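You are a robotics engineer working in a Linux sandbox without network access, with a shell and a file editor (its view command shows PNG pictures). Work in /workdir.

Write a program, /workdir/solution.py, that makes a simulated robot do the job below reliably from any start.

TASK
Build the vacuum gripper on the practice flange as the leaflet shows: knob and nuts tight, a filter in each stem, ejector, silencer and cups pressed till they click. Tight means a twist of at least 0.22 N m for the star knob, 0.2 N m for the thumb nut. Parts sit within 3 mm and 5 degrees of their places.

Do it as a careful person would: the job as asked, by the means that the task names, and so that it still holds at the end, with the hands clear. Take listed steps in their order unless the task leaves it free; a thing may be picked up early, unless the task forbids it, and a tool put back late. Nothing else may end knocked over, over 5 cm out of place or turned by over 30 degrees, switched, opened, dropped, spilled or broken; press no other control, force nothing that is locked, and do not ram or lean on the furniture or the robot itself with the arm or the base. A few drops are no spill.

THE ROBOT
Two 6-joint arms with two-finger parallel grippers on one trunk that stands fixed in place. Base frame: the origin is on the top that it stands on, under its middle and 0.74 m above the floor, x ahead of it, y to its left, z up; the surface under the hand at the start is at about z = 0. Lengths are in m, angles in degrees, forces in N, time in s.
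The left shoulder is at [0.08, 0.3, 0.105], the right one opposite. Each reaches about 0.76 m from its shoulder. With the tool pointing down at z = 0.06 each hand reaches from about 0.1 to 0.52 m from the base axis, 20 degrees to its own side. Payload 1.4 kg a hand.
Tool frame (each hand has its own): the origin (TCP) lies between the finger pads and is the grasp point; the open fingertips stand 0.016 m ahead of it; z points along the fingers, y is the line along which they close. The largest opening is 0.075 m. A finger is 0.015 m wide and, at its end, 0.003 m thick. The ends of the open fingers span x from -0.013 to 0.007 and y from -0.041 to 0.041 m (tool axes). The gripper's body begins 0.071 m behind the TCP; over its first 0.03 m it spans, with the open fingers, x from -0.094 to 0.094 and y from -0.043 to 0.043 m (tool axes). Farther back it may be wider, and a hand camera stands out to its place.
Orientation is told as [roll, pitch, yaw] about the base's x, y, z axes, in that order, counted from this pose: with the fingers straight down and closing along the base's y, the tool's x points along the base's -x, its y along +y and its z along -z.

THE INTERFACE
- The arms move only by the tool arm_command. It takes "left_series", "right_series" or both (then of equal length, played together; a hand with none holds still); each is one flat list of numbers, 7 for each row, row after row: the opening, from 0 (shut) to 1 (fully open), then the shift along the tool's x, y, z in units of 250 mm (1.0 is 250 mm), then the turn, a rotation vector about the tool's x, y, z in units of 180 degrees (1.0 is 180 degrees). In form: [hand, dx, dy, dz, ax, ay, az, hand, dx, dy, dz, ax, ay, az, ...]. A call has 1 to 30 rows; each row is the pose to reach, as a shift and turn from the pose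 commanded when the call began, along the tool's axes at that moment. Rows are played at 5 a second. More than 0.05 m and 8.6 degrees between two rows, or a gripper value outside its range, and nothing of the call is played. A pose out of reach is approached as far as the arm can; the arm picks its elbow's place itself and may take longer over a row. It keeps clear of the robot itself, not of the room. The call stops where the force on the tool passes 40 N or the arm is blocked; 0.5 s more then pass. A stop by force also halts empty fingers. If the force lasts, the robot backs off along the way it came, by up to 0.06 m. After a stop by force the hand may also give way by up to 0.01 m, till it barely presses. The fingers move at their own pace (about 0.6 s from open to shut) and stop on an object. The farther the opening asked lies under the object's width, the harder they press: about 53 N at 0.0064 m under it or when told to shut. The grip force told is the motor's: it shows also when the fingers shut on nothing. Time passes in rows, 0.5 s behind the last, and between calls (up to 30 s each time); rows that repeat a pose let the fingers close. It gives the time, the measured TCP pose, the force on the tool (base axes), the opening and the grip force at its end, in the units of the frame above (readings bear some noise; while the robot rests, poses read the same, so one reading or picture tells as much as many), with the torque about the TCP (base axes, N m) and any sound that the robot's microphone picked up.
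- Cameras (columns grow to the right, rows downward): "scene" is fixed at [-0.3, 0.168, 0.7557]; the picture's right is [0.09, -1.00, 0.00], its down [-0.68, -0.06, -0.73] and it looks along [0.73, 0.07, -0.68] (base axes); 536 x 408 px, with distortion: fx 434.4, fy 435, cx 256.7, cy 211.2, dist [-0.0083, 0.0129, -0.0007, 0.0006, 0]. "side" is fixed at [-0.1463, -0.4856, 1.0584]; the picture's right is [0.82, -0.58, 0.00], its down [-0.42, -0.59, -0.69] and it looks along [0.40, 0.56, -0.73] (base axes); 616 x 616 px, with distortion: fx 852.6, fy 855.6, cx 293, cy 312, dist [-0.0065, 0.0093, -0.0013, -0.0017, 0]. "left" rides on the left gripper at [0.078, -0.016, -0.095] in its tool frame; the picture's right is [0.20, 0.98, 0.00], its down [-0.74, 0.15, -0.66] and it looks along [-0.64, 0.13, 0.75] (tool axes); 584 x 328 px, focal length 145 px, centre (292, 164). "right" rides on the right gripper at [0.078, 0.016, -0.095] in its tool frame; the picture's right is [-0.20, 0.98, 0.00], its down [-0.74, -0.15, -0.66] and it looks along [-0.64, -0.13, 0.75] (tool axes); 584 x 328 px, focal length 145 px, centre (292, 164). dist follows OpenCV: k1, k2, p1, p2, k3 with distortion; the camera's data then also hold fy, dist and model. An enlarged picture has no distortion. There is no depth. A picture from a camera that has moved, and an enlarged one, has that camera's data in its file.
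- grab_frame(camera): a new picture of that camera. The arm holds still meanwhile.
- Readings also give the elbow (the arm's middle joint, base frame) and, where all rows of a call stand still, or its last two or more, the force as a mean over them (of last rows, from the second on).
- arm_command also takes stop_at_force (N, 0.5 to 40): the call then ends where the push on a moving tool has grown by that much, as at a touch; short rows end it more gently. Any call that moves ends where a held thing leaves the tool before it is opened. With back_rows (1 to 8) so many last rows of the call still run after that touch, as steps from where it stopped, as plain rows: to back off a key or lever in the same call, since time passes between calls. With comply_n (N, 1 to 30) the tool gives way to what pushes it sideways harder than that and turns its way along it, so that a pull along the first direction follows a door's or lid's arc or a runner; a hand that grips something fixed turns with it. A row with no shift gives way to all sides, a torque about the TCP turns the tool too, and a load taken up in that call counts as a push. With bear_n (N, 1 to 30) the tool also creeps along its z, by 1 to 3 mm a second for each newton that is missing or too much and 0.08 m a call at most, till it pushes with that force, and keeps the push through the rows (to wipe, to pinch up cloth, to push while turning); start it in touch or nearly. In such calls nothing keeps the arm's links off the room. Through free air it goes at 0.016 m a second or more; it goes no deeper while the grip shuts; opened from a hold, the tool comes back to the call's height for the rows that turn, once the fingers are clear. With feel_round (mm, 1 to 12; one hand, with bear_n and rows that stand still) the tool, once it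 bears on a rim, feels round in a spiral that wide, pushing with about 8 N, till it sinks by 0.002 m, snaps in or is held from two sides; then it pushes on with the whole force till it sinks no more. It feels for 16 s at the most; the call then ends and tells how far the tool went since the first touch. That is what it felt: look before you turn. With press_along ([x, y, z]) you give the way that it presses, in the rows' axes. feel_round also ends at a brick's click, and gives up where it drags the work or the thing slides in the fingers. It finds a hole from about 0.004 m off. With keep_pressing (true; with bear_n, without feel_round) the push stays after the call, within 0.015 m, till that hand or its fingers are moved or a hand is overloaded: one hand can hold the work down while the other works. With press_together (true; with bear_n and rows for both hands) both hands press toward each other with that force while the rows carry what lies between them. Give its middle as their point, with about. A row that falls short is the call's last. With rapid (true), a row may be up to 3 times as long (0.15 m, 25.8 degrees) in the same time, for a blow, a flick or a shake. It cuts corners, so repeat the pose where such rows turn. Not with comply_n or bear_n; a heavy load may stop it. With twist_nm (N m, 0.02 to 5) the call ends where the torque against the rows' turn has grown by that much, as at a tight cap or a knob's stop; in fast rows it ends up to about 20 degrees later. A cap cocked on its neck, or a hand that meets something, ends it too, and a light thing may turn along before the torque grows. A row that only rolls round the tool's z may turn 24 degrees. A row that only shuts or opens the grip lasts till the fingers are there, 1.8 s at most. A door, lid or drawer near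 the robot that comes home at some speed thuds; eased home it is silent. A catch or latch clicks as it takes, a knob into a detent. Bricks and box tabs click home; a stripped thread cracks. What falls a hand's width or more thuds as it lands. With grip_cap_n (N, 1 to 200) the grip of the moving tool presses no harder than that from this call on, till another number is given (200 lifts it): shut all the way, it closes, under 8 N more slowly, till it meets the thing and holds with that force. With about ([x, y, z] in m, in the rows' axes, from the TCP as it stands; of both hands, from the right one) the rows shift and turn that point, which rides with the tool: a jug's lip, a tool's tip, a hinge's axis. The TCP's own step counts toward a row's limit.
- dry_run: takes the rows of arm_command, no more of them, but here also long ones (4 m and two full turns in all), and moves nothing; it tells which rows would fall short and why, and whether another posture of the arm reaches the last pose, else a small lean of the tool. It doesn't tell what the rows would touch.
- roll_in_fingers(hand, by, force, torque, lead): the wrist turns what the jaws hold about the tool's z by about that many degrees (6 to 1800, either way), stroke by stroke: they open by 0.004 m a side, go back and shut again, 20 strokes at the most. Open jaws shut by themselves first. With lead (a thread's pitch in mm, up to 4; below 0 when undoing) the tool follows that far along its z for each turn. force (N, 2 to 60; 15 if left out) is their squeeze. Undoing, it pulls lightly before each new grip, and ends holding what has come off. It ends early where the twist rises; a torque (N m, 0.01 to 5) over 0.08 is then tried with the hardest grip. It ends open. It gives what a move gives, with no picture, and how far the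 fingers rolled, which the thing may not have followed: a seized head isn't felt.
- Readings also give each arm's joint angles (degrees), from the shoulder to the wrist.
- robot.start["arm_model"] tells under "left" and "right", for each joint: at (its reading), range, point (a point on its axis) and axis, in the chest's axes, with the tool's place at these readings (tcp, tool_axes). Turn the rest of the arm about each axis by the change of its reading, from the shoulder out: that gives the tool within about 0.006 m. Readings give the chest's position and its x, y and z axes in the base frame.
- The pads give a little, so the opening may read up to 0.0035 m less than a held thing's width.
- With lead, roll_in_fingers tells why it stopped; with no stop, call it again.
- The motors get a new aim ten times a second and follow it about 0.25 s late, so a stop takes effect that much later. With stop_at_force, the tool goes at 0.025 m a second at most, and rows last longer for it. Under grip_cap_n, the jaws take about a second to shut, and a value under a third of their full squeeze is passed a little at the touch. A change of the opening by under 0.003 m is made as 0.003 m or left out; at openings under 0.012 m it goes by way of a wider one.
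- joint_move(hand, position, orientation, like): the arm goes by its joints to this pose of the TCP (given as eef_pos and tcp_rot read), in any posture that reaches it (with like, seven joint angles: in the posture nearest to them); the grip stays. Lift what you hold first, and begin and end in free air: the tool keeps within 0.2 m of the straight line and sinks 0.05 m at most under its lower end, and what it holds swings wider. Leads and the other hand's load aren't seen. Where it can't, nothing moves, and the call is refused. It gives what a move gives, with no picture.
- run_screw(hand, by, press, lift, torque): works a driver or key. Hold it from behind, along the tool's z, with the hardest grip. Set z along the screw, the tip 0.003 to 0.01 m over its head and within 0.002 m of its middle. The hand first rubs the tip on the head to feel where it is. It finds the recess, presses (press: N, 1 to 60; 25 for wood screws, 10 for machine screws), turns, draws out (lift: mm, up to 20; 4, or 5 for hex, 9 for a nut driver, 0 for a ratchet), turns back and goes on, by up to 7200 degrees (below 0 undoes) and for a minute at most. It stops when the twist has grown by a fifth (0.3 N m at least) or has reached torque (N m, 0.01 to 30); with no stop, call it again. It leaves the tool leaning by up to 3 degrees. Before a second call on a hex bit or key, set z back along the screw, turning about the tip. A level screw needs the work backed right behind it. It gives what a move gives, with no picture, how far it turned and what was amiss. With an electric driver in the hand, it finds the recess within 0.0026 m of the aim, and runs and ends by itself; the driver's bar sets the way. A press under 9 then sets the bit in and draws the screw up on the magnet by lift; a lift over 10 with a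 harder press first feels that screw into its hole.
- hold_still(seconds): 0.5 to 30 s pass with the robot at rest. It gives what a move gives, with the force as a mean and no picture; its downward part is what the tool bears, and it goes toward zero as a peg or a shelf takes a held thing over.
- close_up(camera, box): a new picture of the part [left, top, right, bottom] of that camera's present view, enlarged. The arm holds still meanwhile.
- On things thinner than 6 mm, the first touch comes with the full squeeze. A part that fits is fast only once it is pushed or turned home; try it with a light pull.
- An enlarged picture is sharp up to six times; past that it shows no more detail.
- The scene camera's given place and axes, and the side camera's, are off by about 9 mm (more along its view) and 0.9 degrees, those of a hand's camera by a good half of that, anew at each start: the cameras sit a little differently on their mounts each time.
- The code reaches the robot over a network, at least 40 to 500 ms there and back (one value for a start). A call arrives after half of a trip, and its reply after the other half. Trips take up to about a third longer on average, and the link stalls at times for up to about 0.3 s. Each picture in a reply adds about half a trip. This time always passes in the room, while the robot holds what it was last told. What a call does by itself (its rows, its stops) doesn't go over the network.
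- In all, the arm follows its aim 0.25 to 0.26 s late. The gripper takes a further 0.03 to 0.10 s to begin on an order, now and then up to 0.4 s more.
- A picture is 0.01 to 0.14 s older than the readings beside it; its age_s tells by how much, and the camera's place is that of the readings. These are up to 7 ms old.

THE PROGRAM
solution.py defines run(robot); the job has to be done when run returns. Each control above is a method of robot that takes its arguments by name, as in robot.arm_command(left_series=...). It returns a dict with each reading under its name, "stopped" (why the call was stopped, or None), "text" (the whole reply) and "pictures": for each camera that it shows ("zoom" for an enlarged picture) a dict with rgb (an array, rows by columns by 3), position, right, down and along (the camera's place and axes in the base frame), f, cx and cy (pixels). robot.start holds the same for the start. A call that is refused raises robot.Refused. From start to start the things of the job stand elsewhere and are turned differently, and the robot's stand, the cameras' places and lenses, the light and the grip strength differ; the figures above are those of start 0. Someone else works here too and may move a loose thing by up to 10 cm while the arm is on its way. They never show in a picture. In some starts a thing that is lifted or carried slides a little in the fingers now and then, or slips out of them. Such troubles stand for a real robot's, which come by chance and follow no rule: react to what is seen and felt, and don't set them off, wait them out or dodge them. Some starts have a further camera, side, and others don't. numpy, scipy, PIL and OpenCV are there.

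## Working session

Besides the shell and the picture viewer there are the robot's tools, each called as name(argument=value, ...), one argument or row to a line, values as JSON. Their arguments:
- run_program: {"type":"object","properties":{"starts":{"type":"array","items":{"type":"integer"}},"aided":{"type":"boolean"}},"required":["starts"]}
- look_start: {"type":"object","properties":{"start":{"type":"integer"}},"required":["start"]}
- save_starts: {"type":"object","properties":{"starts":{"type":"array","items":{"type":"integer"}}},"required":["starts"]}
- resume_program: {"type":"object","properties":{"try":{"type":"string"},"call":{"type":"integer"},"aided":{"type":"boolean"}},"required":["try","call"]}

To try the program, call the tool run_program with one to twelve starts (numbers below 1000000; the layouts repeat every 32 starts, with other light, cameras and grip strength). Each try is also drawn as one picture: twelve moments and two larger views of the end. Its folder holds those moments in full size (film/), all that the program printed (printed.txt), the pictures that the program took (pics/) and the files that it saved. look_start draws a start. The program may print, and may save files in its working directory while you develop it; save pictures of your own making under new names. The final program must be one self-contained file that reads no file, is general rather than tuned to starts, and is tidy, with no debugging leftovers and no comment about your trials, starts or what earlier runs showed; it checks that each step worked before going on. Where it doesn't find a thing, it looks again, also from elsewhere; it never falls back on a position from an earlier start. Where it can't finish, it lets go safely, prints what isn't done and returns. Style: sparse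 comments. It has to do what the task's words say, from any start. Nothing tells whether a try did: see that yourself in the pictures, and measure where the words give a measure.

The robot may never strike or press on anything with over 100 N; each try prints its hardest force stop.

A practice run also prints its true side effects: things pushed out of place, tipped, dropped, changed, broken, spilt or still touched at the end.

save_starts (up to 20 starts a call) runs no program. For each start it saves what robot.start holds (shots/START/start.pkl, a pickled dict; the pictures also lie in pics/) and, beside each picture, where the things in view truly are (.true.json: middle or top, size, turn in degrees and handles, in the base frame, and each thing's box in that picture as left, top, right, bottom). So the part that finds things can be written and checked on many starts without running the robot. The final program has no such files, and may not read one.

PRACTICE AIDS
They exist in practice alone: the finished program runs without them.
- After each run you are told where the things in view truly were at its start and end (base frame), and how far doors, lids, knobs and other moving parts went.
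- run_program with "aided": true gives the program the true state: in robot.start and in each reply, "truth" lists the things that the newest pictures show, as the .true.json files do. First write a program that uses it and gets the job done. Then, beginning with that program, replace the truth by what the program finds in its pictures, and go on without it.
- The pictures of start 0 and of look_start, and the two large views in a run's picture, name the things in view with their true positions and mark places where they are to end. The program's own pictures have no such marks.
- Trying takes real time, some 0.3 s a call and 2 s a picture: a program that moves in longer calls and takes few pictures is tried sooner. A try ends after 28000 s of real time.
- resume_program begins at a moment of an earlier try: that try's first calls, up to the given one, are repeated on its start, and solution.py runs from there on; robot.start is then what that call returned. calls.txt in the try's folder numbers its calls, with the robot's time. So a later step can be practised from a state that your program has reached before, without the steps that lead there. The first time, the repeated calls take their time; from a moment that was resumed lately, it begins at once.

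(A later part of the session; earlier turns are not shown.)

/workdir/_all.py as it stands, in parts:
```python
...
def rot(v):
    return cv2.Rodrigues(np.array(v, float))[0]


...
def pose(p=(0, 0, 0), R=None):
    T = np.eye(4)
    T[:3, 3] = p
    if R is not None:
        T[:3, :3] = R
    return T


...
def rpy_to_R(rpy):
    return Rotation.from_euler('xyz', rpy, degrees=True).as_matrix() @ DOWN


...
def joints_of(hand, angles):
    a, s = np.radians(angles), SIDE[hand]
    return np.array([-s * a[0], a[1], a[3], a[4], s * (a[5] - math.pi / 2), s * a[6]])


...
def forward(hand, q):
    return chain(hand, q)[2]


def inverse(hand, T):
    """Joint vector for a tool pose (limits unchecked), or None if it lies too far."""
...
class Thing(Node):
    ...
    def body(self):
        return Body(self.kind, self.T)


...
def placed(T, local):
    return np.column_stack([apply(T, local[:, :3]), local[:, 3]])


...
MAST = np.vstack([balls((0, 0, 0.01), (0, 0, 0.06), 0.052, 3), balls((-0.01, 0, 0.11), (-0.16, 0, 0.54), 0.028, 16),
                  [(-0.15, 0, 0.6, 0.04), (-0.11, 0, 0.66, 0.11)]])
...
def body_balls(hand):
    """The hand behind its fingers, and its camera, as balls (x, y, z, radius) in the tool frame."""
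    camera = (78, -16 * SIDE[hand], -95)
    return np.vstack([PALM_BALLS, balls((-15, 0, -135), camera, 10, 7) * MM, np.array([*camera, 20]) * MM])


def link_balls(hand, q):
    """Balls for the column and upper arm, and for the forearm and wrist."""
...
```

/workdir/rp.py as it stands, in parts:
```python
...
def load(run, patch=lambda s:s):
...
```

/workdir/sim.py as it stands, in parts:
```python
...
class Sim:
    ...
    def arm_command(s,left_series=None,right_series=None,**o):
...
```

```bash
cd /workdir; cat sim.py; cat all.sh
```

```text
"""Offline stand-in for the robot: sliced rendering, ideal contacts. python3 sim.py [mock] [slip] starts..."""
import sys, os, pickle, time, types, math, numpy as np, cv2
os.environ.setdefault('OMP_NUM_THREADS','1'); cv2.setNumThreads(1)
FILES=('kin','shapes','vision','world','room','arm','find','plan','skills','job','dbg')
src=''.join(open(f'/workdir/src/{n}.py').read() for n in FILES)
allf=f'/tmp/all_{os.getpid()}.py'; open(allf,'w').write(src)
g={'__name__':'sol'}; exec(compile(src,allf,'exec'),g)
globals().update({k:v for k,v in g.items() if k not in('run','main','__name__','load','draw','note')})
lay=pickle.load(open('/workdir/lay.pkl','rb')); found=pickle.load(open('/workdir/found.pkl','rb'))
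COL={'dark':(48,48,50),'blue':(40,90,175),'green':(25,125,70),'yellow':(190,145,30),'wood':(170,120,70),'red':(190,30,30),'any':(135,130,125),
     'white':(240,238,236),'light':(190,188,170),'hole':(12,12,16),None:(50,50,52)}
TABLE=(196,195,188)
def slices(shape,kind):
    out=[]
    for s in shape.solids:
        zs=np.linspace(s.z0,s.z1,2+int((s.z1-s.z0)/(0.0004 if s.z1-s.z0<0.06 and not isinstance(s,Slab) else 0.001)))
        for z in zs:
            a=np.linspace(0,2*np.pi,28,endpoint=False)
            if isinstance(s,Round): r=np.interp(z,s.z,s.r); P=np.c_[s.x+r*np.cos(a),s.y+r*np.sin(a),z+0*a]
            elif isinstance(s,Slab):
                a=a+0.01; P=np.c_[s.centre[0]+np.sign(np.cos(a))*(s.half[0]-s.corner)+s.corner*np.cos(a),s.centre[1]+np.sign(np.sin(a))*(s.half[1]-s.corner)+s.corner*np.sin(a),z+0*a]
            else:
                x0,x1,y0,y1=(np.interp(z,s.z,q) for q in s.sides); P=np.repeat([[x0,y0,z],[x1,y0,z],[x1,y1,z],[x0,y1,z]],7,0)
            c=np.array(COL[s.cue] if s.cue or kind not in('stem','silencer','ejector') else COL['any'])*(1.0 if z==zs[-1] else 0.8)
            out.append((P,c,z))
    for k,(cue,P,_,_) in enumerate(shape.marks):
        if cue=='any' and kind!='keeper': continue
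        top=max(P[0,2],0.04 if kind=='stem' else 0)
        P=P[np.linspace(0,len(P)-1,28).astype(int)]; out.append((P,np.array((150,150,145) if cue=='any' else COL[cue]),top+1e-5*(k+1)))
    return np.array([o[0] for o in out]),np.array([o[1] for o in out]),np.array([o[2] for o in out])
SL={k:slices(v,k) for k,v in SHAPES.items() if k not in('wall','leaflet','plinth')}
class Obj:
    def __init__(s,kind,T): s.kind,s.T,s.seat,s.h,s.tight,s.click,s.shape=kind,T,None,0,0,False,SHAPES[kind]
    p=property(lambda s:s.T[:3,3])
class Refused(Exception): pass
class Hand: pass
def Tz(c,yaw,z): return pose([c[0],c[1],z],rz(math.radians(yaw)))
class Sim:
    Refused=Refused
    def __init__(s,n,mock,flags=()):
        s.rng=rng=np.random.default_rng(n); s.mock=mock; s.flags=flags; n%=32; s.t=0; s.events=[]; s.pics=0; s.worst={}
        L=lay[n]; st=s.st=pickle.load(open(f'/workdir/shots/{n}/start.pkl','rb')); s.objs=[]
        F=pose(L['flange'][:3,3]*[1,1,0],rz(yaw_of(L['flange']))); s.flange=Obj('flange',F); s.objs.append(s.flange)
        for t in L['things']:
            k={'gripper frame':'frame','keeper plate':'keeper','star knob':'knob','suction cup':'cup'}.get(t['name'])
            if k: s.objs.append(Obj(k,Tz(t['centre'],t['yaw'],0.012 if k=='keeper' else 0)))
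        rid=[t for t in L['things'] if t['name'] in('cup stem','filter')]; yaw=[t['yaw'] for t in rid if t['name']=='cup stem'][0]
        c=np.mean([t['centre'] for t in rid],0); T=Tz(c,yaw,0)@pose([0.024,0,0]); s.tray=Obj('tray',T); s.objs.append(s.tray)
        for k,at in POCKETS: s.objs.append(Obj(k,T@pose(np.array(at)*MM)))
        nuts=[T[:3,3] for k,T in found.get(n,[]) if k=='nut'] or [apply(F,p) for p in ({5:[(0.18,-0.15,0),(0.3,-0.16,0)],20:[(0.24,-0.16,0),(0.36,-0.13,0)]}[n])]
        for p in nuts: s.objs.append(Obj('nut',pose(p*[1,1,0])))
        s.seats=[(k,F@pose(np.array([x,y,FLANGE_TOP+z])*MM)) for k,pl,z in STEPS for x,y in pl]
        s.leaflet=pickle.load(open('/workdir/leaf.pkl','rb'))[n]
        e=0 if mock else 1; s.hands={}
        for h in SIDE:
            H=s.hands[h]=Hand(); H.name=h; H.cmd=pose(st[h+'_eef_pos'],rpy_to_R(st[h+'_tcp_rot'])); H.q=inverse(h,H.cmd); H.width=0.0749; H.held=None; H.force=np.zeros(3); H.twist=0; H.hook=None
            H.tool=Tool(h,H.cmd,H.q); x=rng.normal(size=30)*e; x[24:]=0; H.tool.correct(H.tool.first_spread()@x*0.8); H.T=H.tool.T
            H.mount=inv(H.cmd)@View(st['pictures'][h]).T; H.true_mount=nudged(H.mount,e*rng.normal(size=6)*np.diag(spread(3,3,0.35,0.35)))
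            H.sag=e*np.radians([0,0.6,0.4,0.3,0,0]); H.cmd=forward(h,H.q-H.sag)
        s.fixed={c:nudged(View(st['pictures'][c]).T,e*rng.normal(size=6)*np.diag(spread(5,5,0.5,0.5))) for c in('side','scene') if c in st['pictures']}
        s.start=s.reply(); s.start['pictures']={c:s.picture(c) for c in st['pictures']}
    def event(s,*a):
        s.events.append(f'[{g["SPY"].n+1}] '+' '.join(map(str,a))); g['note']('SIM',*a)
    def picture(s,cam,box=None):
        p=s.st['pictures'][cam]; h,w=p['rgb'].shape[:2]; f,cx,cy=p['f'],p['cx'],p['cy']
        if box: k=min(w/(box[2]-box[0]),h/(box[3]-box[1])); f,cx,cy=f*k,(cx-box[0])*k,(cy-box[1])*k
        if cam in s.hands: H=s.hands[cam]; told,T=forward(cam,H.q)@H.mount,H.T@H.true_mount
        else: told,T=View(p).T if False else pose(p['position'],np.array([p['right'],p['down'],p['along']]).T),s.fixed[cam]
        out=dict(position=told[:3,3],right=told[:3,0],down=told[:3,1],along=told[:3,2],f=f,cx=cx,cy=cy)
        if s.mock: out['rgb']=np.full((h,w,3),190,np.uint8); return out
        im=np.empty((2*h,2*w,3),np.uint8); im[:]=TABLE; back=inv(T); polys=[]
        bodies=[(o.kind,o.T) for o in s.objs]
        for H in s.hands.values(): bodies+=[('finger+',H.T@pose([0,H.width/2,0])),('finger-',H.T@pose([0,-H.width/2,0])),('palm',H.T)]
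        for kind,B in bodies:
            P,col,z=SL[kind]; C=apply(back@B,P); uv=(C[...,:2]/np.maximum(C[...,2:],1e-3)*f+[cx,cy])*2-0.5
            ok=(C[...,2].min(1)>0.01)&(uv.max(1)>0).all(1)&(uv.min(1)<[2*w,2*h]).all(1)
            hz=B[2,3]+z*B[2,2]
            mid=uv.mean(1,keepdims=True); d=uv-mid; uv=mid+d*np.maximum(0,1-0.5/(np.linalg.norm(d,axis=2,keepdims=True)+1e-6))
            polys+=[(hz[i],np.clip(uv[i]*16,-5e5,5e5).round().astype(np.int32),col[i].tolist()) for i in np.flatnonzero(ok)]
        for H in s.hands.values():
            if H.name==cam: continue
            for b in np.vstack(link_balls(H.name,H.q)):
                C=apply(back,b[:3])
                if C[2]>0.1: a=np.linspace(0,6.28,16)[:,None]; polys.append((b[2],np.clip((((C[:2]+0.85*b[3]*np.hstack([np.cos(a),np.sin(a)]))/C[2]*f+[cx,cy])*2-0.5)*16,-5e5,5e5).astype(np.int32),(70,70,72)))
        polys.sort(key=lambda p:p[0])
        for _,uv,c in polys: cv2.fillConvexPoly(im,uv,c,8,4)
        im=cv2.GaussianBlur(cv2.resize(im,(w,h),interpolation=cv2.INTER_AREA).astype(np.float32),(0,0),0.7)+s.rng.normal(0,2,(h,w,1)).astype(np.float32)
        out['rgb']=im.clip(0,255).astype(np.uint8); return out
    def grab_frame(s,camera): s.t+=0.4; s.pics+=1; return dict(pictures={camera:s.picture(camera)},text='',stopped=None)
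    def close_up(s,camera,box): s.t+=0.4; s.pics+=1; return dict(pictures={'zoom':s.picture(camera,box)},text='',stopped=None)
    def reply(s,**k):
        r=dict(stopped=None,text='',clock=round(s.t,1),pictures={})
        for h,H in s.hands.items():
            T=forward(h,H.q); q=np.degrees(H.q); z=SIDE[h]
            r.update({h+'_eef_pos':T[:3,3].tolist(),h+'_tcp_rot':Rotation.from_matrix(T[:3,:3]@DOWN.T).as_euler('xyz',degrees=True).tolist(),
                      h+'_wrist_force':H.force.tolist(),h+'_wrist_torque':[0,0,H.twist+s.rng.normal()*0.05],h+'_gripper_width':H.width,h+'_gripper_force':0,
                      h+'_joint angles':[-z*q[0],q[1],0,q[2],q[3],90+z*q[4],z*q[5]]})
        r.update(k); return r
    def holes(s,o): return [(T,PARTS[k].entry,True) for k,T in s.seats if k==o.kind]+[(s.tray.T@pose(np.array(at)*MM),0.01,False) for k,at in POCKETS if k==o.kind]
    def support(s,o,T):
        for S,entry,final in s.holes(o):
            d=np.linalg.norm((T[:3,3]-S[:3,3])[:2])
            if o.seat is not None and np.allclose(S,o.seat):
                if T[2,3]>S[2,3]+entry+0.002: o.seat=None
                else: return S[2,3]+o.h
            if d<0.02 and T[2,3]>S[2,3]-0.015:
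                turn=abs(wrap(yaw_of(T)-yaw_of(S))); turn=min(turn,np.pi-turn) if o.kind=='keeper' else turn if o.kind=='frame' else 0
                if d<(0.004 if o.kind=='cup' else 0.0015) and turn<0.04 and lean_of(T)<0.1:
                    if T[2,3]<S[2,3]+entry: o.seat=S; o.h=PARTS[o.kind].rest if final else 0; o.final=final; return S[2,3]+o.h
                    return S[2,3]
                return S[2,3]+entry
        return min(-o.shape.bottom+(0.012 if o.kind=='keeper' and getattr(o,'rest',True) else 0),1)
    def place(s,H,q):
        H.q=q; H.tool.set_reading(forward(H.name,q),q); H.T=H.tool.T
    def row(s,H,cmd,grip,o_,last):
        qc=inverse(H.name,cmd)
        if qc is None or (qc<LOW-0.03).any() or (qc>HIGH+0.03).any(): s.event('out of reach',None if qc is None else np.degrees(qc).round()); return 'out of reach'
        H.cmd=cmd; fr=FRICTION; qc=qc+H.sag; before=H.T; qc=H.qf=qc if last else qc+0.3*np.clip(getattr(H,'qf',qc)-qc,-0.04,0.04)
        s.place(H,qc+np.clip(getattr(H,'free',H.q)-qc,-fr,fr)); H.free=H.q; H.force=np.zeros(3); o=H.held; stop=None; press=None
        if o:
            T=H.T@H.local; pen=s.support(o,T)-T[2,3]
            if o.seat is not None and o.final and o.kind in THREADS:
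                if o.h<PARTS[o.kind].rest-0.0005 and pen<-0.012: s.event('pulled on thread')
                d=-wrap(math.atan2(H.T[1,1],H.T[0,1])-math.atan2(before[1,1],before[0,1]))
                if o.h>0: o.h=max(0,o.h-d*THREADS[o.kind][0]/2/np.pi); H.twist=0.03
                elif d>0.01: o.tight=min(0.75,o.tight+d*0.8); H.twist=o.tight; stop='the torque grew' if o.tight>o_.get('twist_nm',9) else None
                elif d<-0.02: H.twist=0
            press=o
        else:
            pen=0; tip=apply(H.T,[0,0,0.013])
            for b in s.objs:
                if b.kind in SNAPS and b.seat is not None and H.width<2*b.shape.radius-0.008 and np.linalg.norm((tip-b.p)[:2])<0.008: pen=b.p[2]+b.shape.top-tip[2]; press=b
            tip=apply(H.T,HOOK); pen=max(pen,-tip[2]-0.001)
        if pen>0:
            H.force=np.array([0,0,pen*520]); q=inverse(H.name,raised(forward(H.name,H.q),pen*0.8)); T=H.T; s.place(H,q); H.T=raised(T,pen)
            if press and press.kind in SNAPS and press.seat is not None and press.final and not press.click and H.force[2]>14 and not (o and 'weak' in s.flags): press.click=True; s.heard='snap'
        if o:
            o.T=H.T@H.local
            if o.seat is not None: o.T=pose([*o.seat[:2,3],o.seat[2,3]+o.h if o.kind in THREADS and o.h<PARTS[o.kind].rest else o.T[2,3]],o.T[:3,:3])
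            if o.kind=='keeper' and o.T[2,3]>0.03: o.rest=False
            if 'slide' in s.flags and o.seat is None and s.rng.random()<0.004: H.local=nudged(H.local,np.r_[s.rng.normal()*0.002,0,0.002,0,s.rng.normal()*0.07,0]); s.event('(slide)',o.kind)
        want=grip*OPENING
        if o and want>PARTS[o.kind].width+0.001: s.drop(H)
        if not H.held:
            for b in s.objs:
                if b.kind in PARTS and want<PARTS[b.kind].width<=H.width+0.002:
                    tip=apply(H.T,[0,0,0.012]); L=apply(inv(H.T),[*b.p[:2],tip[2]])
                    if b.p[2]-0.004<min(apply(H.T,[[-0.0064,0,0.013],[0.0055,0,0.013]])[:,2])<b.p[2]+min(b.shape.top,0.04)-0.003 and abs(L[0])<0.012 and abs(L[1])<H.width/2 and not(b.kind in('frame','keeper','stem') and b.seat is not None and b.final and any(x.seat is not None and x.final and x.p[2]>b.p[2] and np.linalg.norm((x.p-b.p)[:2])<0.004 for x in s.objs)):
                        H.held=b; H.local=inv(H.T)@b.T; H.local[1,3]=0; want=PARTS[b.kind].width
                        if b.kind in('frame','keeper'): c=H.local[:3,1 if b.kind=='frame' else 0]; H.local[:3,:3]=rot(np.cross(c,[0,np.sign(c[1]),0]))@H.local[:3,:3]
                        break
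            H.width=want
        tip=apply(H.T,HOOK)
        if not H.held and H.width<0.003:
            if H.hook is None:
                for b in s.objs:
                    for k in(-1,1):
                        if b.kind=='keeper' and tip[2]<b.p[2]+0.004 and np.linalg.norm((apply(b.T,[0,k*0.05,0])-tip)[:2])<0.009: H.hook=(b,tip.copy())
            elif tip[2]>H.hook[0].p[2]+0.009: H.hook=None
            else:
                b,t0=H.hook; d=(b.p-tip)*[1,1,0]; far=np.linalg.norm(tip-t0)
                if np.linalg.norm(d)>0.06: b.T=pose(tip*[1,1,0]+0.06*unit(d)+UP*(b.p[2] if far<0.1 else 0),rz(math.atan2(d[1],d[0])+np.pi/2)); b.rest=b.p[2]>0.005
        s.watch(H,press)
        return stop
    def drop(s,H):
        o,H.held=H.held,None; z=s.support(o,o.T); H.twist=0
        if o.seat is not None: o.T=pose(o.seat[:3,3]+o.h*UP,o.seat[:3,:3] if o.kind in OBLONG else np.eye(3))
        else:
            if o.T[2,3]-z>0.006 or z>0.025: s.event('DROPPED',o.kind,show(o.T))
            o.T=pose([*o.p[:2],z],rz(yaw_of(o.T)))
    def watch(s,H,but):
        other=[x for x in s.hands.values() if x is not H][0]
        furn=[Body('plinth',pose(foot(h)*[1,1,0])) for h in SIDE]+[Body('leaflet',s.flange.T@s.leaflet@LEAFLET),Body('wall',s.flange.T@WALL)]
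        dummy=types.SimpleNamespace(hand=H.name); dummy.cell=types.SimpleNamespace(furniture=lambda:furn,arms=[types.SimpleNamespace(balls=lambda:np.vstack([*link_balls(other.name,other.q),placed(other.T,body_balls(other.name))]))])
        objs=[o for o in s.objs if o is not H.held and o is not but and not(H.hook and o is H.hook[0]) and not(H.width<0.003 and o.kind=='keeper' and np.linalg.norm(o.p-H.T[:3,3])<0.075)]
        room=Room(dummy,objs); names=[o.kind for o in objs+furn for _ in o.shape.solids]; names+=['robot']*(len(room.sizes)-len(names))
        fin=FINGER_BALLS+[0,H.width/2,0,0]; fin=placed(H.T,np.vstack([fin,fin*[1,-1,1,1]])); body=np.vstack([placed(H.T,body_balls(H.name)),link_balls(H.name,H.q)[1]])
        groups=[('finger',fin),('body',body)]
        if H.held and H.held.seat is None and all(np.linalg.norm((H.held.p-S[:3,3])[:2])>0.008 for S,_,_ in s.holes(H.held)): P=apply(H.held.T,H.held.shape.points); groups.append(('load',np.c_[P,0*P[:,0]]))
        for what,B in groups:
            G=room.gaps(B).min(1); k=G.argmin()
            if G[k]<(0.004 if what=='body' else -0.0003):
                key=(what,names[k],int(s.t/15))
                if key not in s.worst: s.event('touch',what,names[k],'%.1f'%(G[k]*1e3),'held' if H.held else '',H.held and H.held.kind)
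                s.worst[key]=1
        if (body[:,2]-body[:,3]).min()<0.002 and ('table',int(s.t/15)) not in s.worst: s.worst['table',int(s.t/15)]=1; s.event('touch body table')
    def arm_command(s,left_series=None,right_series=None,**o):
        H=s.hands['left' if left_series else 'right']; rows=np.array(left_series or right_series).reshape(-1,7); c0=H.cmd; last=c0; k=3 if o.get('rapid') else 1; s.heard=None
        assert 1<=len(rows)<=30 and (rows[:,0]>=0).all() and (rows[:,0]<=1).all()
        Ts=[c0@pose(r[1:4]*0.25,rot(r[4:]*np.pi)) for r in rows]
        for T in Ts:
            d=gap(last,T); last=T
            if np.linalg.norm(d[:3])>0.05*k or np.linalg.norm(d[3:])>math.radians(8.6)*k: raise Refused(f'row too long {d}')
        s.t+=0.8; stop=None; w=H.width
        for r,T in zip(rows,Ts):
            s.t+=0.2; stop=s.row(H,T,r[0],o,T is Ts[-1])
            if stop: H.cmd=forward(H.name,H.q); break
        if abs(w-H.width)>0.002 and len(rows)<3: s.t+=0.5
        if 'move' in s.flags and not H.held and s.t>60:
            for b in s.objs:
                if b.kind in('cup','knob','nut','frame') and b.seat is None and not hasattr(b,'moved') and np.linalg.norm(b.p-H.T[:3,3])<0.09 and H.T[2,3]>0.05:
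                    b.moved=1; room=Room(types.SimpleNamespace(hand='left',cell=types.SimpleNamespace(furniture=lambda:[],arms=[])),[x for x in s.objs if x is not b])
                    for _ in range(30):
                        T=pose(b.p+np.r_[s.rng.uniform(-0.07,0.07,2),0],b.T[:3,:3])
                        if room.clearance(apply(T,b.shape.points)).min()>0.03 and apply(inv(s.flange.T),T[:3,3])[1]>-0.22: b.T=T; s.event('(moved)',b.kind); break
        return s.reply(stopped=stop,heard=s.heard)
    def result(s):
        bad=[k for k,S in s.seats if not any(o.kind==k and o.seat is not None and np.allclose(o.seat,S) and o.h<0.001 and (k not in THREADS or o.tight>0.25) and (k not in SNAPS or o.click) for o in s.objs)]
        return bad
def mock_vision(sim):
    def match(cell,view,suspect=None,play=None,things=None):
        out={}
        for t in things or cell.in_view(view,0.3):
            near=[o for o in sim.objs if o.kind==t.kind and np.linalg.norm(o.p-t.p)<0.015]
            out[t]=1.0*bool(near) if not things else 1.0
            if near:
                T=near[0].T; a=yaw_of(t.T)-yaw_of(T); a=round(a/np.pi)*np.pi if t.kind in OBLONG else a
                T=T@pose(R=rz(a)); t.local=T if t.parent is None else inv(t.parent.T)@T
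        return out
    def cands(cell,view,kind,most=4):
        return [o.T for o in sim.objs if o.kind==kind and all(np.linalg.norm(o.p-t.p)>0.015 for t in cell.all(kind)) and view.free(view.project(o.p))]
    g['Cell'].match=match; g['candidates']=cands; g['confirm']=lambda cell,camera,kind,T: cell.add(kind,T.copy(),None,spread(1))
if __name__=='__main__':
    flags=[a for a in sys.argv[1:] if not a.isdigit()]
    for n in [int(a) for a in sys.argv[1:] if a.isdigit()]:
        d=f'/tmp/s/{n}'; os.system(f'rm -rf {d}; mkdir -p {d}'); os.chdir(d); t0=time.time()
        g['KEEP']='keep' in flags; sim=Sim(n,'mock' in flags,flags)
        if sim.mock: mock_vision(sim)
        g['find_leaflet']=lambda view,flange:(0.9,sim.leaflet)
        print(f'--- {n}',flush=True); g['run'](sim)
        N=open('notes.txt').read()
        print(f'{n}: sim {sim.t:.0f}s pics {sim.pics} aside {N.count("set aside")} drags {N.count("] drag [")} troubles {N.count("TROUBLE")} BAD {sim.result()}',sim.events[:12],flush=True)
#!/bin/bash
# all.sh "flags" layouts...
export OMP_NUM_THREADS=1; cd /workdir; f=$1; shift; a=(); b=(); i=0
for n in "$@"; do if ((i++%2)); then b+=($n); else a+=($n); fi; done
python3 sim.py $f ${a[@]} > /tmp/a.txt 2>&1 & python3 sim.py $f ${b[@]} > /tmp/b.txt 2>&1; wait
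cat /tmp/a.txt /tmp/b.txt | grep -v "^---\|^calls\|is built" | uniq -c | cut -c5-420
```

```bash
cd /workdir; cp solution.py old/solution_039.py; cat > solution.py <<'E'
import numpy as np
def run(robot):
    def sh(tag, r):
        print(tag, r['clock'], r['left_eef_pos'], r['left_tcp_rot'], r['left_joint angles'], r['stopped'], [l for l in r['text'].split('\n') if not l.startswith(('left_', 'right', 'chest', 'clock', 'left joints'))])
        return r
    r = sh('up', robot.arm_command(left_series=[1,0,0,-0.1,0,0,0]*2))
    rows = [v for k in range(1, 9) for v in (1, 0.16*k, 0, 0, 0, 0, 0)]
    r = sh('back', robot.arm_command(left_series=rows))
    r = sh('still', robot.arm_command(left_series=[1,0,0,0,0,0,0]*3))
    try:
        r = sh('jm', robot.joint_move(hand='left', position=r['left_eef_pos'], orientation=r['left_tcp_rot']))
    except robot.Refused as e:
        print('refused', e)
    r = sh('still', robot.arm_command(left_series=[1,0,0,0,0,0,0]*3))
    r = sh('fwd', robot.arm_command(left_series=[1,-0.16,0,0,0,0,0, 1,-0.32,0,0,0,0,0, 1,-0.32,0,0,0,0,0]))
    rows = [v for k in range(1, 13) for v in (1, -0.16*k, 0, 0, 0, 0, 0)]
    r = sh('up', robot.arm_command(left_series=[1,0,0,-0.15,0,0,0, 1,0,0,-0.3,0,0,0, 1,0,0,-0.45,0,0,0]))
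    r = sh('far', robot.arm_command(left_series=rows))
    r = sh('still', robot.arm_command(left_series=[1,0,0,0,0,0,0]*3))
    r = sh('soft', robot.arm_command(left_series=[1,0.04,0,0,0,0,0], stop_at_force=0.5))
    r = sh('still', robot.arm_command(left_series=[1,0,0,0,0,0,0]*3))
    try:
        r = sh('jm', robot.joint_move(hand='left', position=r['left_eef_pos'], orientation=r['left_tcp_rot'], like=r['left_joint angles']))
    except robot.Refused as e:
        print('refused', e)
    r = sh('still', robot.arm_command(left_series=[1,0,0,0,0,0,0]*3))
    r = sh('in', robot.arm_command(left_series=[1,0.16,0,0,0,0,0]*3))
    d = robot.dry_run(left_series=[1,2.0,0,0,0,0,0])
    print(d.keys(), d['text'])
E
```

```text
(no output)
```

run_program(
  starts=[0],
)

```text
start 0: the program ran to its end; ended at 17 s after 15 calls; force stops 0; side effects: none; picture: runs/040_start0/film.png
truly, at the start (base frame, m): gripper frame middle [0.612, 0.511, 0.02], turned -167.0 degrees; cup stem middle [0.458, 0.109, 0.029], turned -120.0 degrees; filter middle [0.414, 0.134, 0.016], turned -120.0 degrees; cup stem middle [0.434, 0.067, 0.029], turned -120.0 degrees; filter middle [0.39, 0.092, 0.016], turned -120.0 degrees; cup stem middle [0.41, 0.026, 0.029], turned -120.0 degrees; filter middle [0.367, 0.05, 0.016], turned -120.0 degrees; cup stem middle [0.386, -0.016, 0.029], turned -120.0 degrees; filter middle [0.343, 0.009, 0.016], turned -120.0 degrees; keeper plate middle [0.754, 0.437, 0.016], turned -47.0 degrees; keeper plate middle [0.803, 0.384, 0.016], turned -47.0 degrees; star knob middle [0.214, 0.264, 0.008], turned -124.0 degrees; suction cup middle [0.334, 0.231, 0.018], turned -146.0 degrees; suction cup middle [0.301, 0.128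, 0.018], turned -155.0 degrees; suction cup middle [0.226, 0.064, 0.018], turned -155.0 degrees; suction cup middle [0.169, -0.046, 0.018], turned -143.0 degrees
truly, at the end (base frame, m): gripper frame middle [0.612, 0.511, 0.02], turned -167.0 degrees; cup stem middle [0.458, 0.109, 0.029], turned -120.0 degrees; filter middle [0.414, 0.134, 0.016], turned -120.0 degrees; cup stem middle [0.434, 0.067, 0.029], turned -120.0 degrees; filter middle [0.39, 0.092, 0.016], turned -120.0 degrees; cup stem middle [0.41, 0.026, 0.029], turned -120.0 degrees; filter middle [0.367, 0.05, 0.016], turned -120.0 degrees; cup stem middle [0.386, -0.016, 0.029], turned -120.0 degrees; filter middle [0.343, 0.009, 0.016], turned -120.0 degrees; keeper plate middle [0.754, 0.437, 0.016], turned -47.0 degrees; keeper plate middle [0.803, 0.384, 0.016], turned -47.0 degrees; star knob middle [0.214, 0.264, 0.008], turned -124.0 degrees; suction cup middle [0.334, 0.231, 0.018], turned -146.0 degrees; suction cup middle [0.301, 0.128, 0.018], turned -155.0 degrees; suction cup middle [0.226, 0.064, 0.018], turned -155.0 degrees; suction cup middle [0.169, -0.046, 0.018], turned -143.0 degrees
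up 1.0 [0.3974, 0.2961, 0.1269] [-0.3, 0.8, 0.0] [0.5, 25.6, 0.0, 72.9, 82.4, 89.7, 0.4] None []
back 3.1 [0.1326, 0.2946, 0.1312] [-0.3, 1.4, 0.0] [2.2, -33.4, 0.0, 126.9, 87.9, 89.7, 2.1] None ['left hand out of reach, approached as far as the arm can: row 7 (row 7: joint 4 at its end (1 is at the shoulder); short by 0.016 m and 0.0 degrees)']
still 4.3 [0.1327, 0.2947, 0.1313] [-0.3, 1.3, 0.0] [2.2, -33.6, 0.0, 126.9, 87.9, 89.7, 2.1] None []
jm 5.1 [0.1327, 0.2947, 0.1313] [-0.3, 1.3, 0.0] [2.2, -33.6, 0.0, 126.9, 87.9, 89.7, 2.1] None []
still 6.4 [0.1327, 0.2947, 0.1313] [-0.3, 1.3, 0.0] [2.2, -33.6, 0.0, 126.9, 87.9, 89.7, 2.1] None []
fwd 7.6 [0.2129, 0.2946, 0.1279] [-0.3, 1.0, 0.0] [1.3, -15.6, 0.0, 117.5, 79.1, 89.7, 1.3] None []
up 8.6 [0.2147, 0.2956, 0.1661] [-0.3, 1.2, 0.0] [1.0, -14.2, 0.0, 107.8, 87.6, 89.7, 1.0] None ['left hand out of reach, approached as far as the arm can: row 2 (row 2: joint 4 at its end (1 is at the shoulder); short by 0.038 m and 0.0 degrees)']
far 10.1 [0.3761, 0.2935, 0.1605] [-0.3, -2.0, 0.0] [0.9, 18.5, 0.0, 74.6, 84.9, 89.7, 0.9] None ['left hand out of reach, approached as far as the arm can: row 4 (row 4: joint 4 at its end (1 is at the shoulder); short by 0.009 m and 0.0 degrees)']
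still 11.3 [0.3762, 0.2933, 0.1605] [-0.3, -2.1, 0.0] [1.0, 18.5, 0.0, 74.6, 84.8, 89.7, 1.0] None []
soft 12.3 [0.3789, 0.2923, 0.1593] [-0.3, -2.7, -0.1] [1.1, 18.4, 0.0, 74.8, 84.1, 89.7, 1.0] stopped in row 1 (left hand): the force on the tool changed by as much as was asked; the commanded pose now lies on the row's line, as far along as the tool got ["stopped in row 1 (left hand): the force on the tool changed by as much as was asked; the commanded pose now lies on the row's line, as far along as the tool got"]
still 13.5 [0.3787, 0.2923, 0.1594] [-0.3, -2.6, -0.1] [1.1, 18.4, 0.0, 74.8, 84.1, 89.7, 1.0] None []
jm 14.3 [0.3796, 0.2915, 0.1595] [-0.3, -2.9, -0.2] [1.2, 18.4, 0.0, 74.8, 83.9, 89.7, 1.0] None []
still 15.6 [0.3792, 0.2922, 0.1591] [-0.3, -2.8, -0.1] [1.1, 18.5, 0.0, 74.8, 84.0, 89.7, 1.0] None []
in 16.8 [0.3391, 0.2924, 0.1542] [-0.3, -2.3, -0.2] [1.2, 9.4, 0.0, 87.3, 81.0, 89.7, 1.0] None []
dict_keys(['stopped', 'text', 'left hand would fall short', 'pictures']) left hand would fall short: row 1 (row 1: joint 4 at its end (1 is at the shoulder); short by 0.311 m and 0.0 degrees; no clear posture reaches the last pose from here)
```

```bash
cd /workdir; cat > t.py <<'E'
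from rp import *
np.set_printoptions(precision=1, suppress=True, linewidth=220)
g,LOG,cks=load('039_start35'); globals().update({k:v for k,v in g.items() if k[0]!='_' and k not in('LOG',)})
def own(hand,q):
    T=forward(hand,q); body=placed(T,body_balls(hand)); upper,fore=link_balls(hand,q)
    d=lambda A,B:(np.linalg.norm(A[:,None,:3]-B[:,:3],axis=2)-A[:,3:]-B[:,3])
    D=d(body,upper); k=np.unravel_index(D.argmin(),D.shape)
    return 'upper %.0f'%(D.min()*1e3),k,'mast %.0f'%(d(np.vstack([body,upper,fore]),MAST).min()*1e3),'fore %.0f'%(d(body[-4:],fore[:6]).min()*1e3),np.degrees(q)
r=LOG[766][2]; T=pose(r['left_eef_pos'],rpy_to_R(r['left_tcp_rot'])); print(own('left',inverse('left',T)))
for n in (767,768):
    s=np.array(LOG[n][1]['left_series']).reshape(-1,7)
    for row in s: U=T@pose(row[1:4]*0.25,rot(row[4:]*np.pi)); print(n,U[:3,3]*1e3,own('left',inverse('left',U)))
    T=U
L={n:(nm,a,r) for n,nm,a,r in pickle.load(open('/workdir/runs/019_start0/log.pkl','rb'))}
for n in (50,51,52,53,54): 
    r=L[n][2]
    if 'left_eef_pos' in r: print(n,r['left_eef_pos'],own('left',joints_of('left',r['left_joint angles'])))
E
python3 t.py
```

```text
('upper 92', (np.int64(27), np.int64(3)), 'mast 188', 'fore 185', array([-40.55, -24.01, 140.22,  20.33,   0.54,  -2.07]))
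767 [271.18 123.98  72.08] ('upper 77', (np.int64(27), np.int64(3)), 'mast 186', 'fore 181', array([-40.67, -23.31, 140.71,  24.34,   1.01,  -1.56]))
767 [256.92 135.79  56.09] ('upper 62', (np.int64(27), np.int64(3)), 'mast 185', 'fore 178', array([-40.68, -22.54, 141.83,  27.57,   0.93,  -1.51]))
767 [241.88 148.24  41.92] ('upper 47', (np.int64(27), np.int64(3)), 'mast 179', 'fore 174', array([-40.7 , -21.77, 142.95,  30.79,   0.83,  -1.45]))
767 [226.21 161.22  29.64] ('upper 32', (np.int64(27), np.int64(3)), 'mast 174', 'fore 171', array([-40.71, -21.  , 144.07,  34.01,   0.74,  -1.4 ]))
767 [214.11 171.24  21.71] ('upper 21', (np.int64(27), np.int64(3)), 'mast 171', 'fore 168', array([-40.73, -20.42, 144.91,  36.43,   0.66,  -1.36]))
767 [214.11 171.24  21.71] ('upper 21', (np.int64(27), np.int64(3)), 'mast 171', 'fore 168', array([-40.73, -20.42, 144.91,  36.43,   0.66,  -1.36]))
768 [203.85 179.74  15.94] ('upper 12', (np.int64(27), np.int64(3)), 'mast 169', 'fore 165', array([-40.74, -19.94, 145.61,  38.45,   0.6 ,  -1.33]))
768 [203.85 179.74  15.94] ('upper 12', (np.int64(27), np.int64(3)), 'mast 169', 'fore 165', array([-40.74, -19.94, 145.61,  38.45,   0.6 ,  -1.33]))
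51 [0.2237, 0.259, 0.0435] ('upper 10', (np.int64(27), np.int64(3)), 'mast 206', 'fore 145', array([-14.4, -16.9, 136.8,  53.7,   0.6,   1. ]))
52 [0.2251, 0.2586, 0.0453] ('upper 11', (np.int64(27), np.int64(3)), 'mast 206', 'fore 145', array([-14.4, -16.8, 136.4,  53.8,   0.6,   1. ]))
53 [0.2227, 0.2587, 0.0393] ('upper 11', (np.int64(27), np.int64(3)), 'mast 206', 'fore 145', array([-14.1, -15.1, 136.7,  53.5,   0.2,   1.2]))
```

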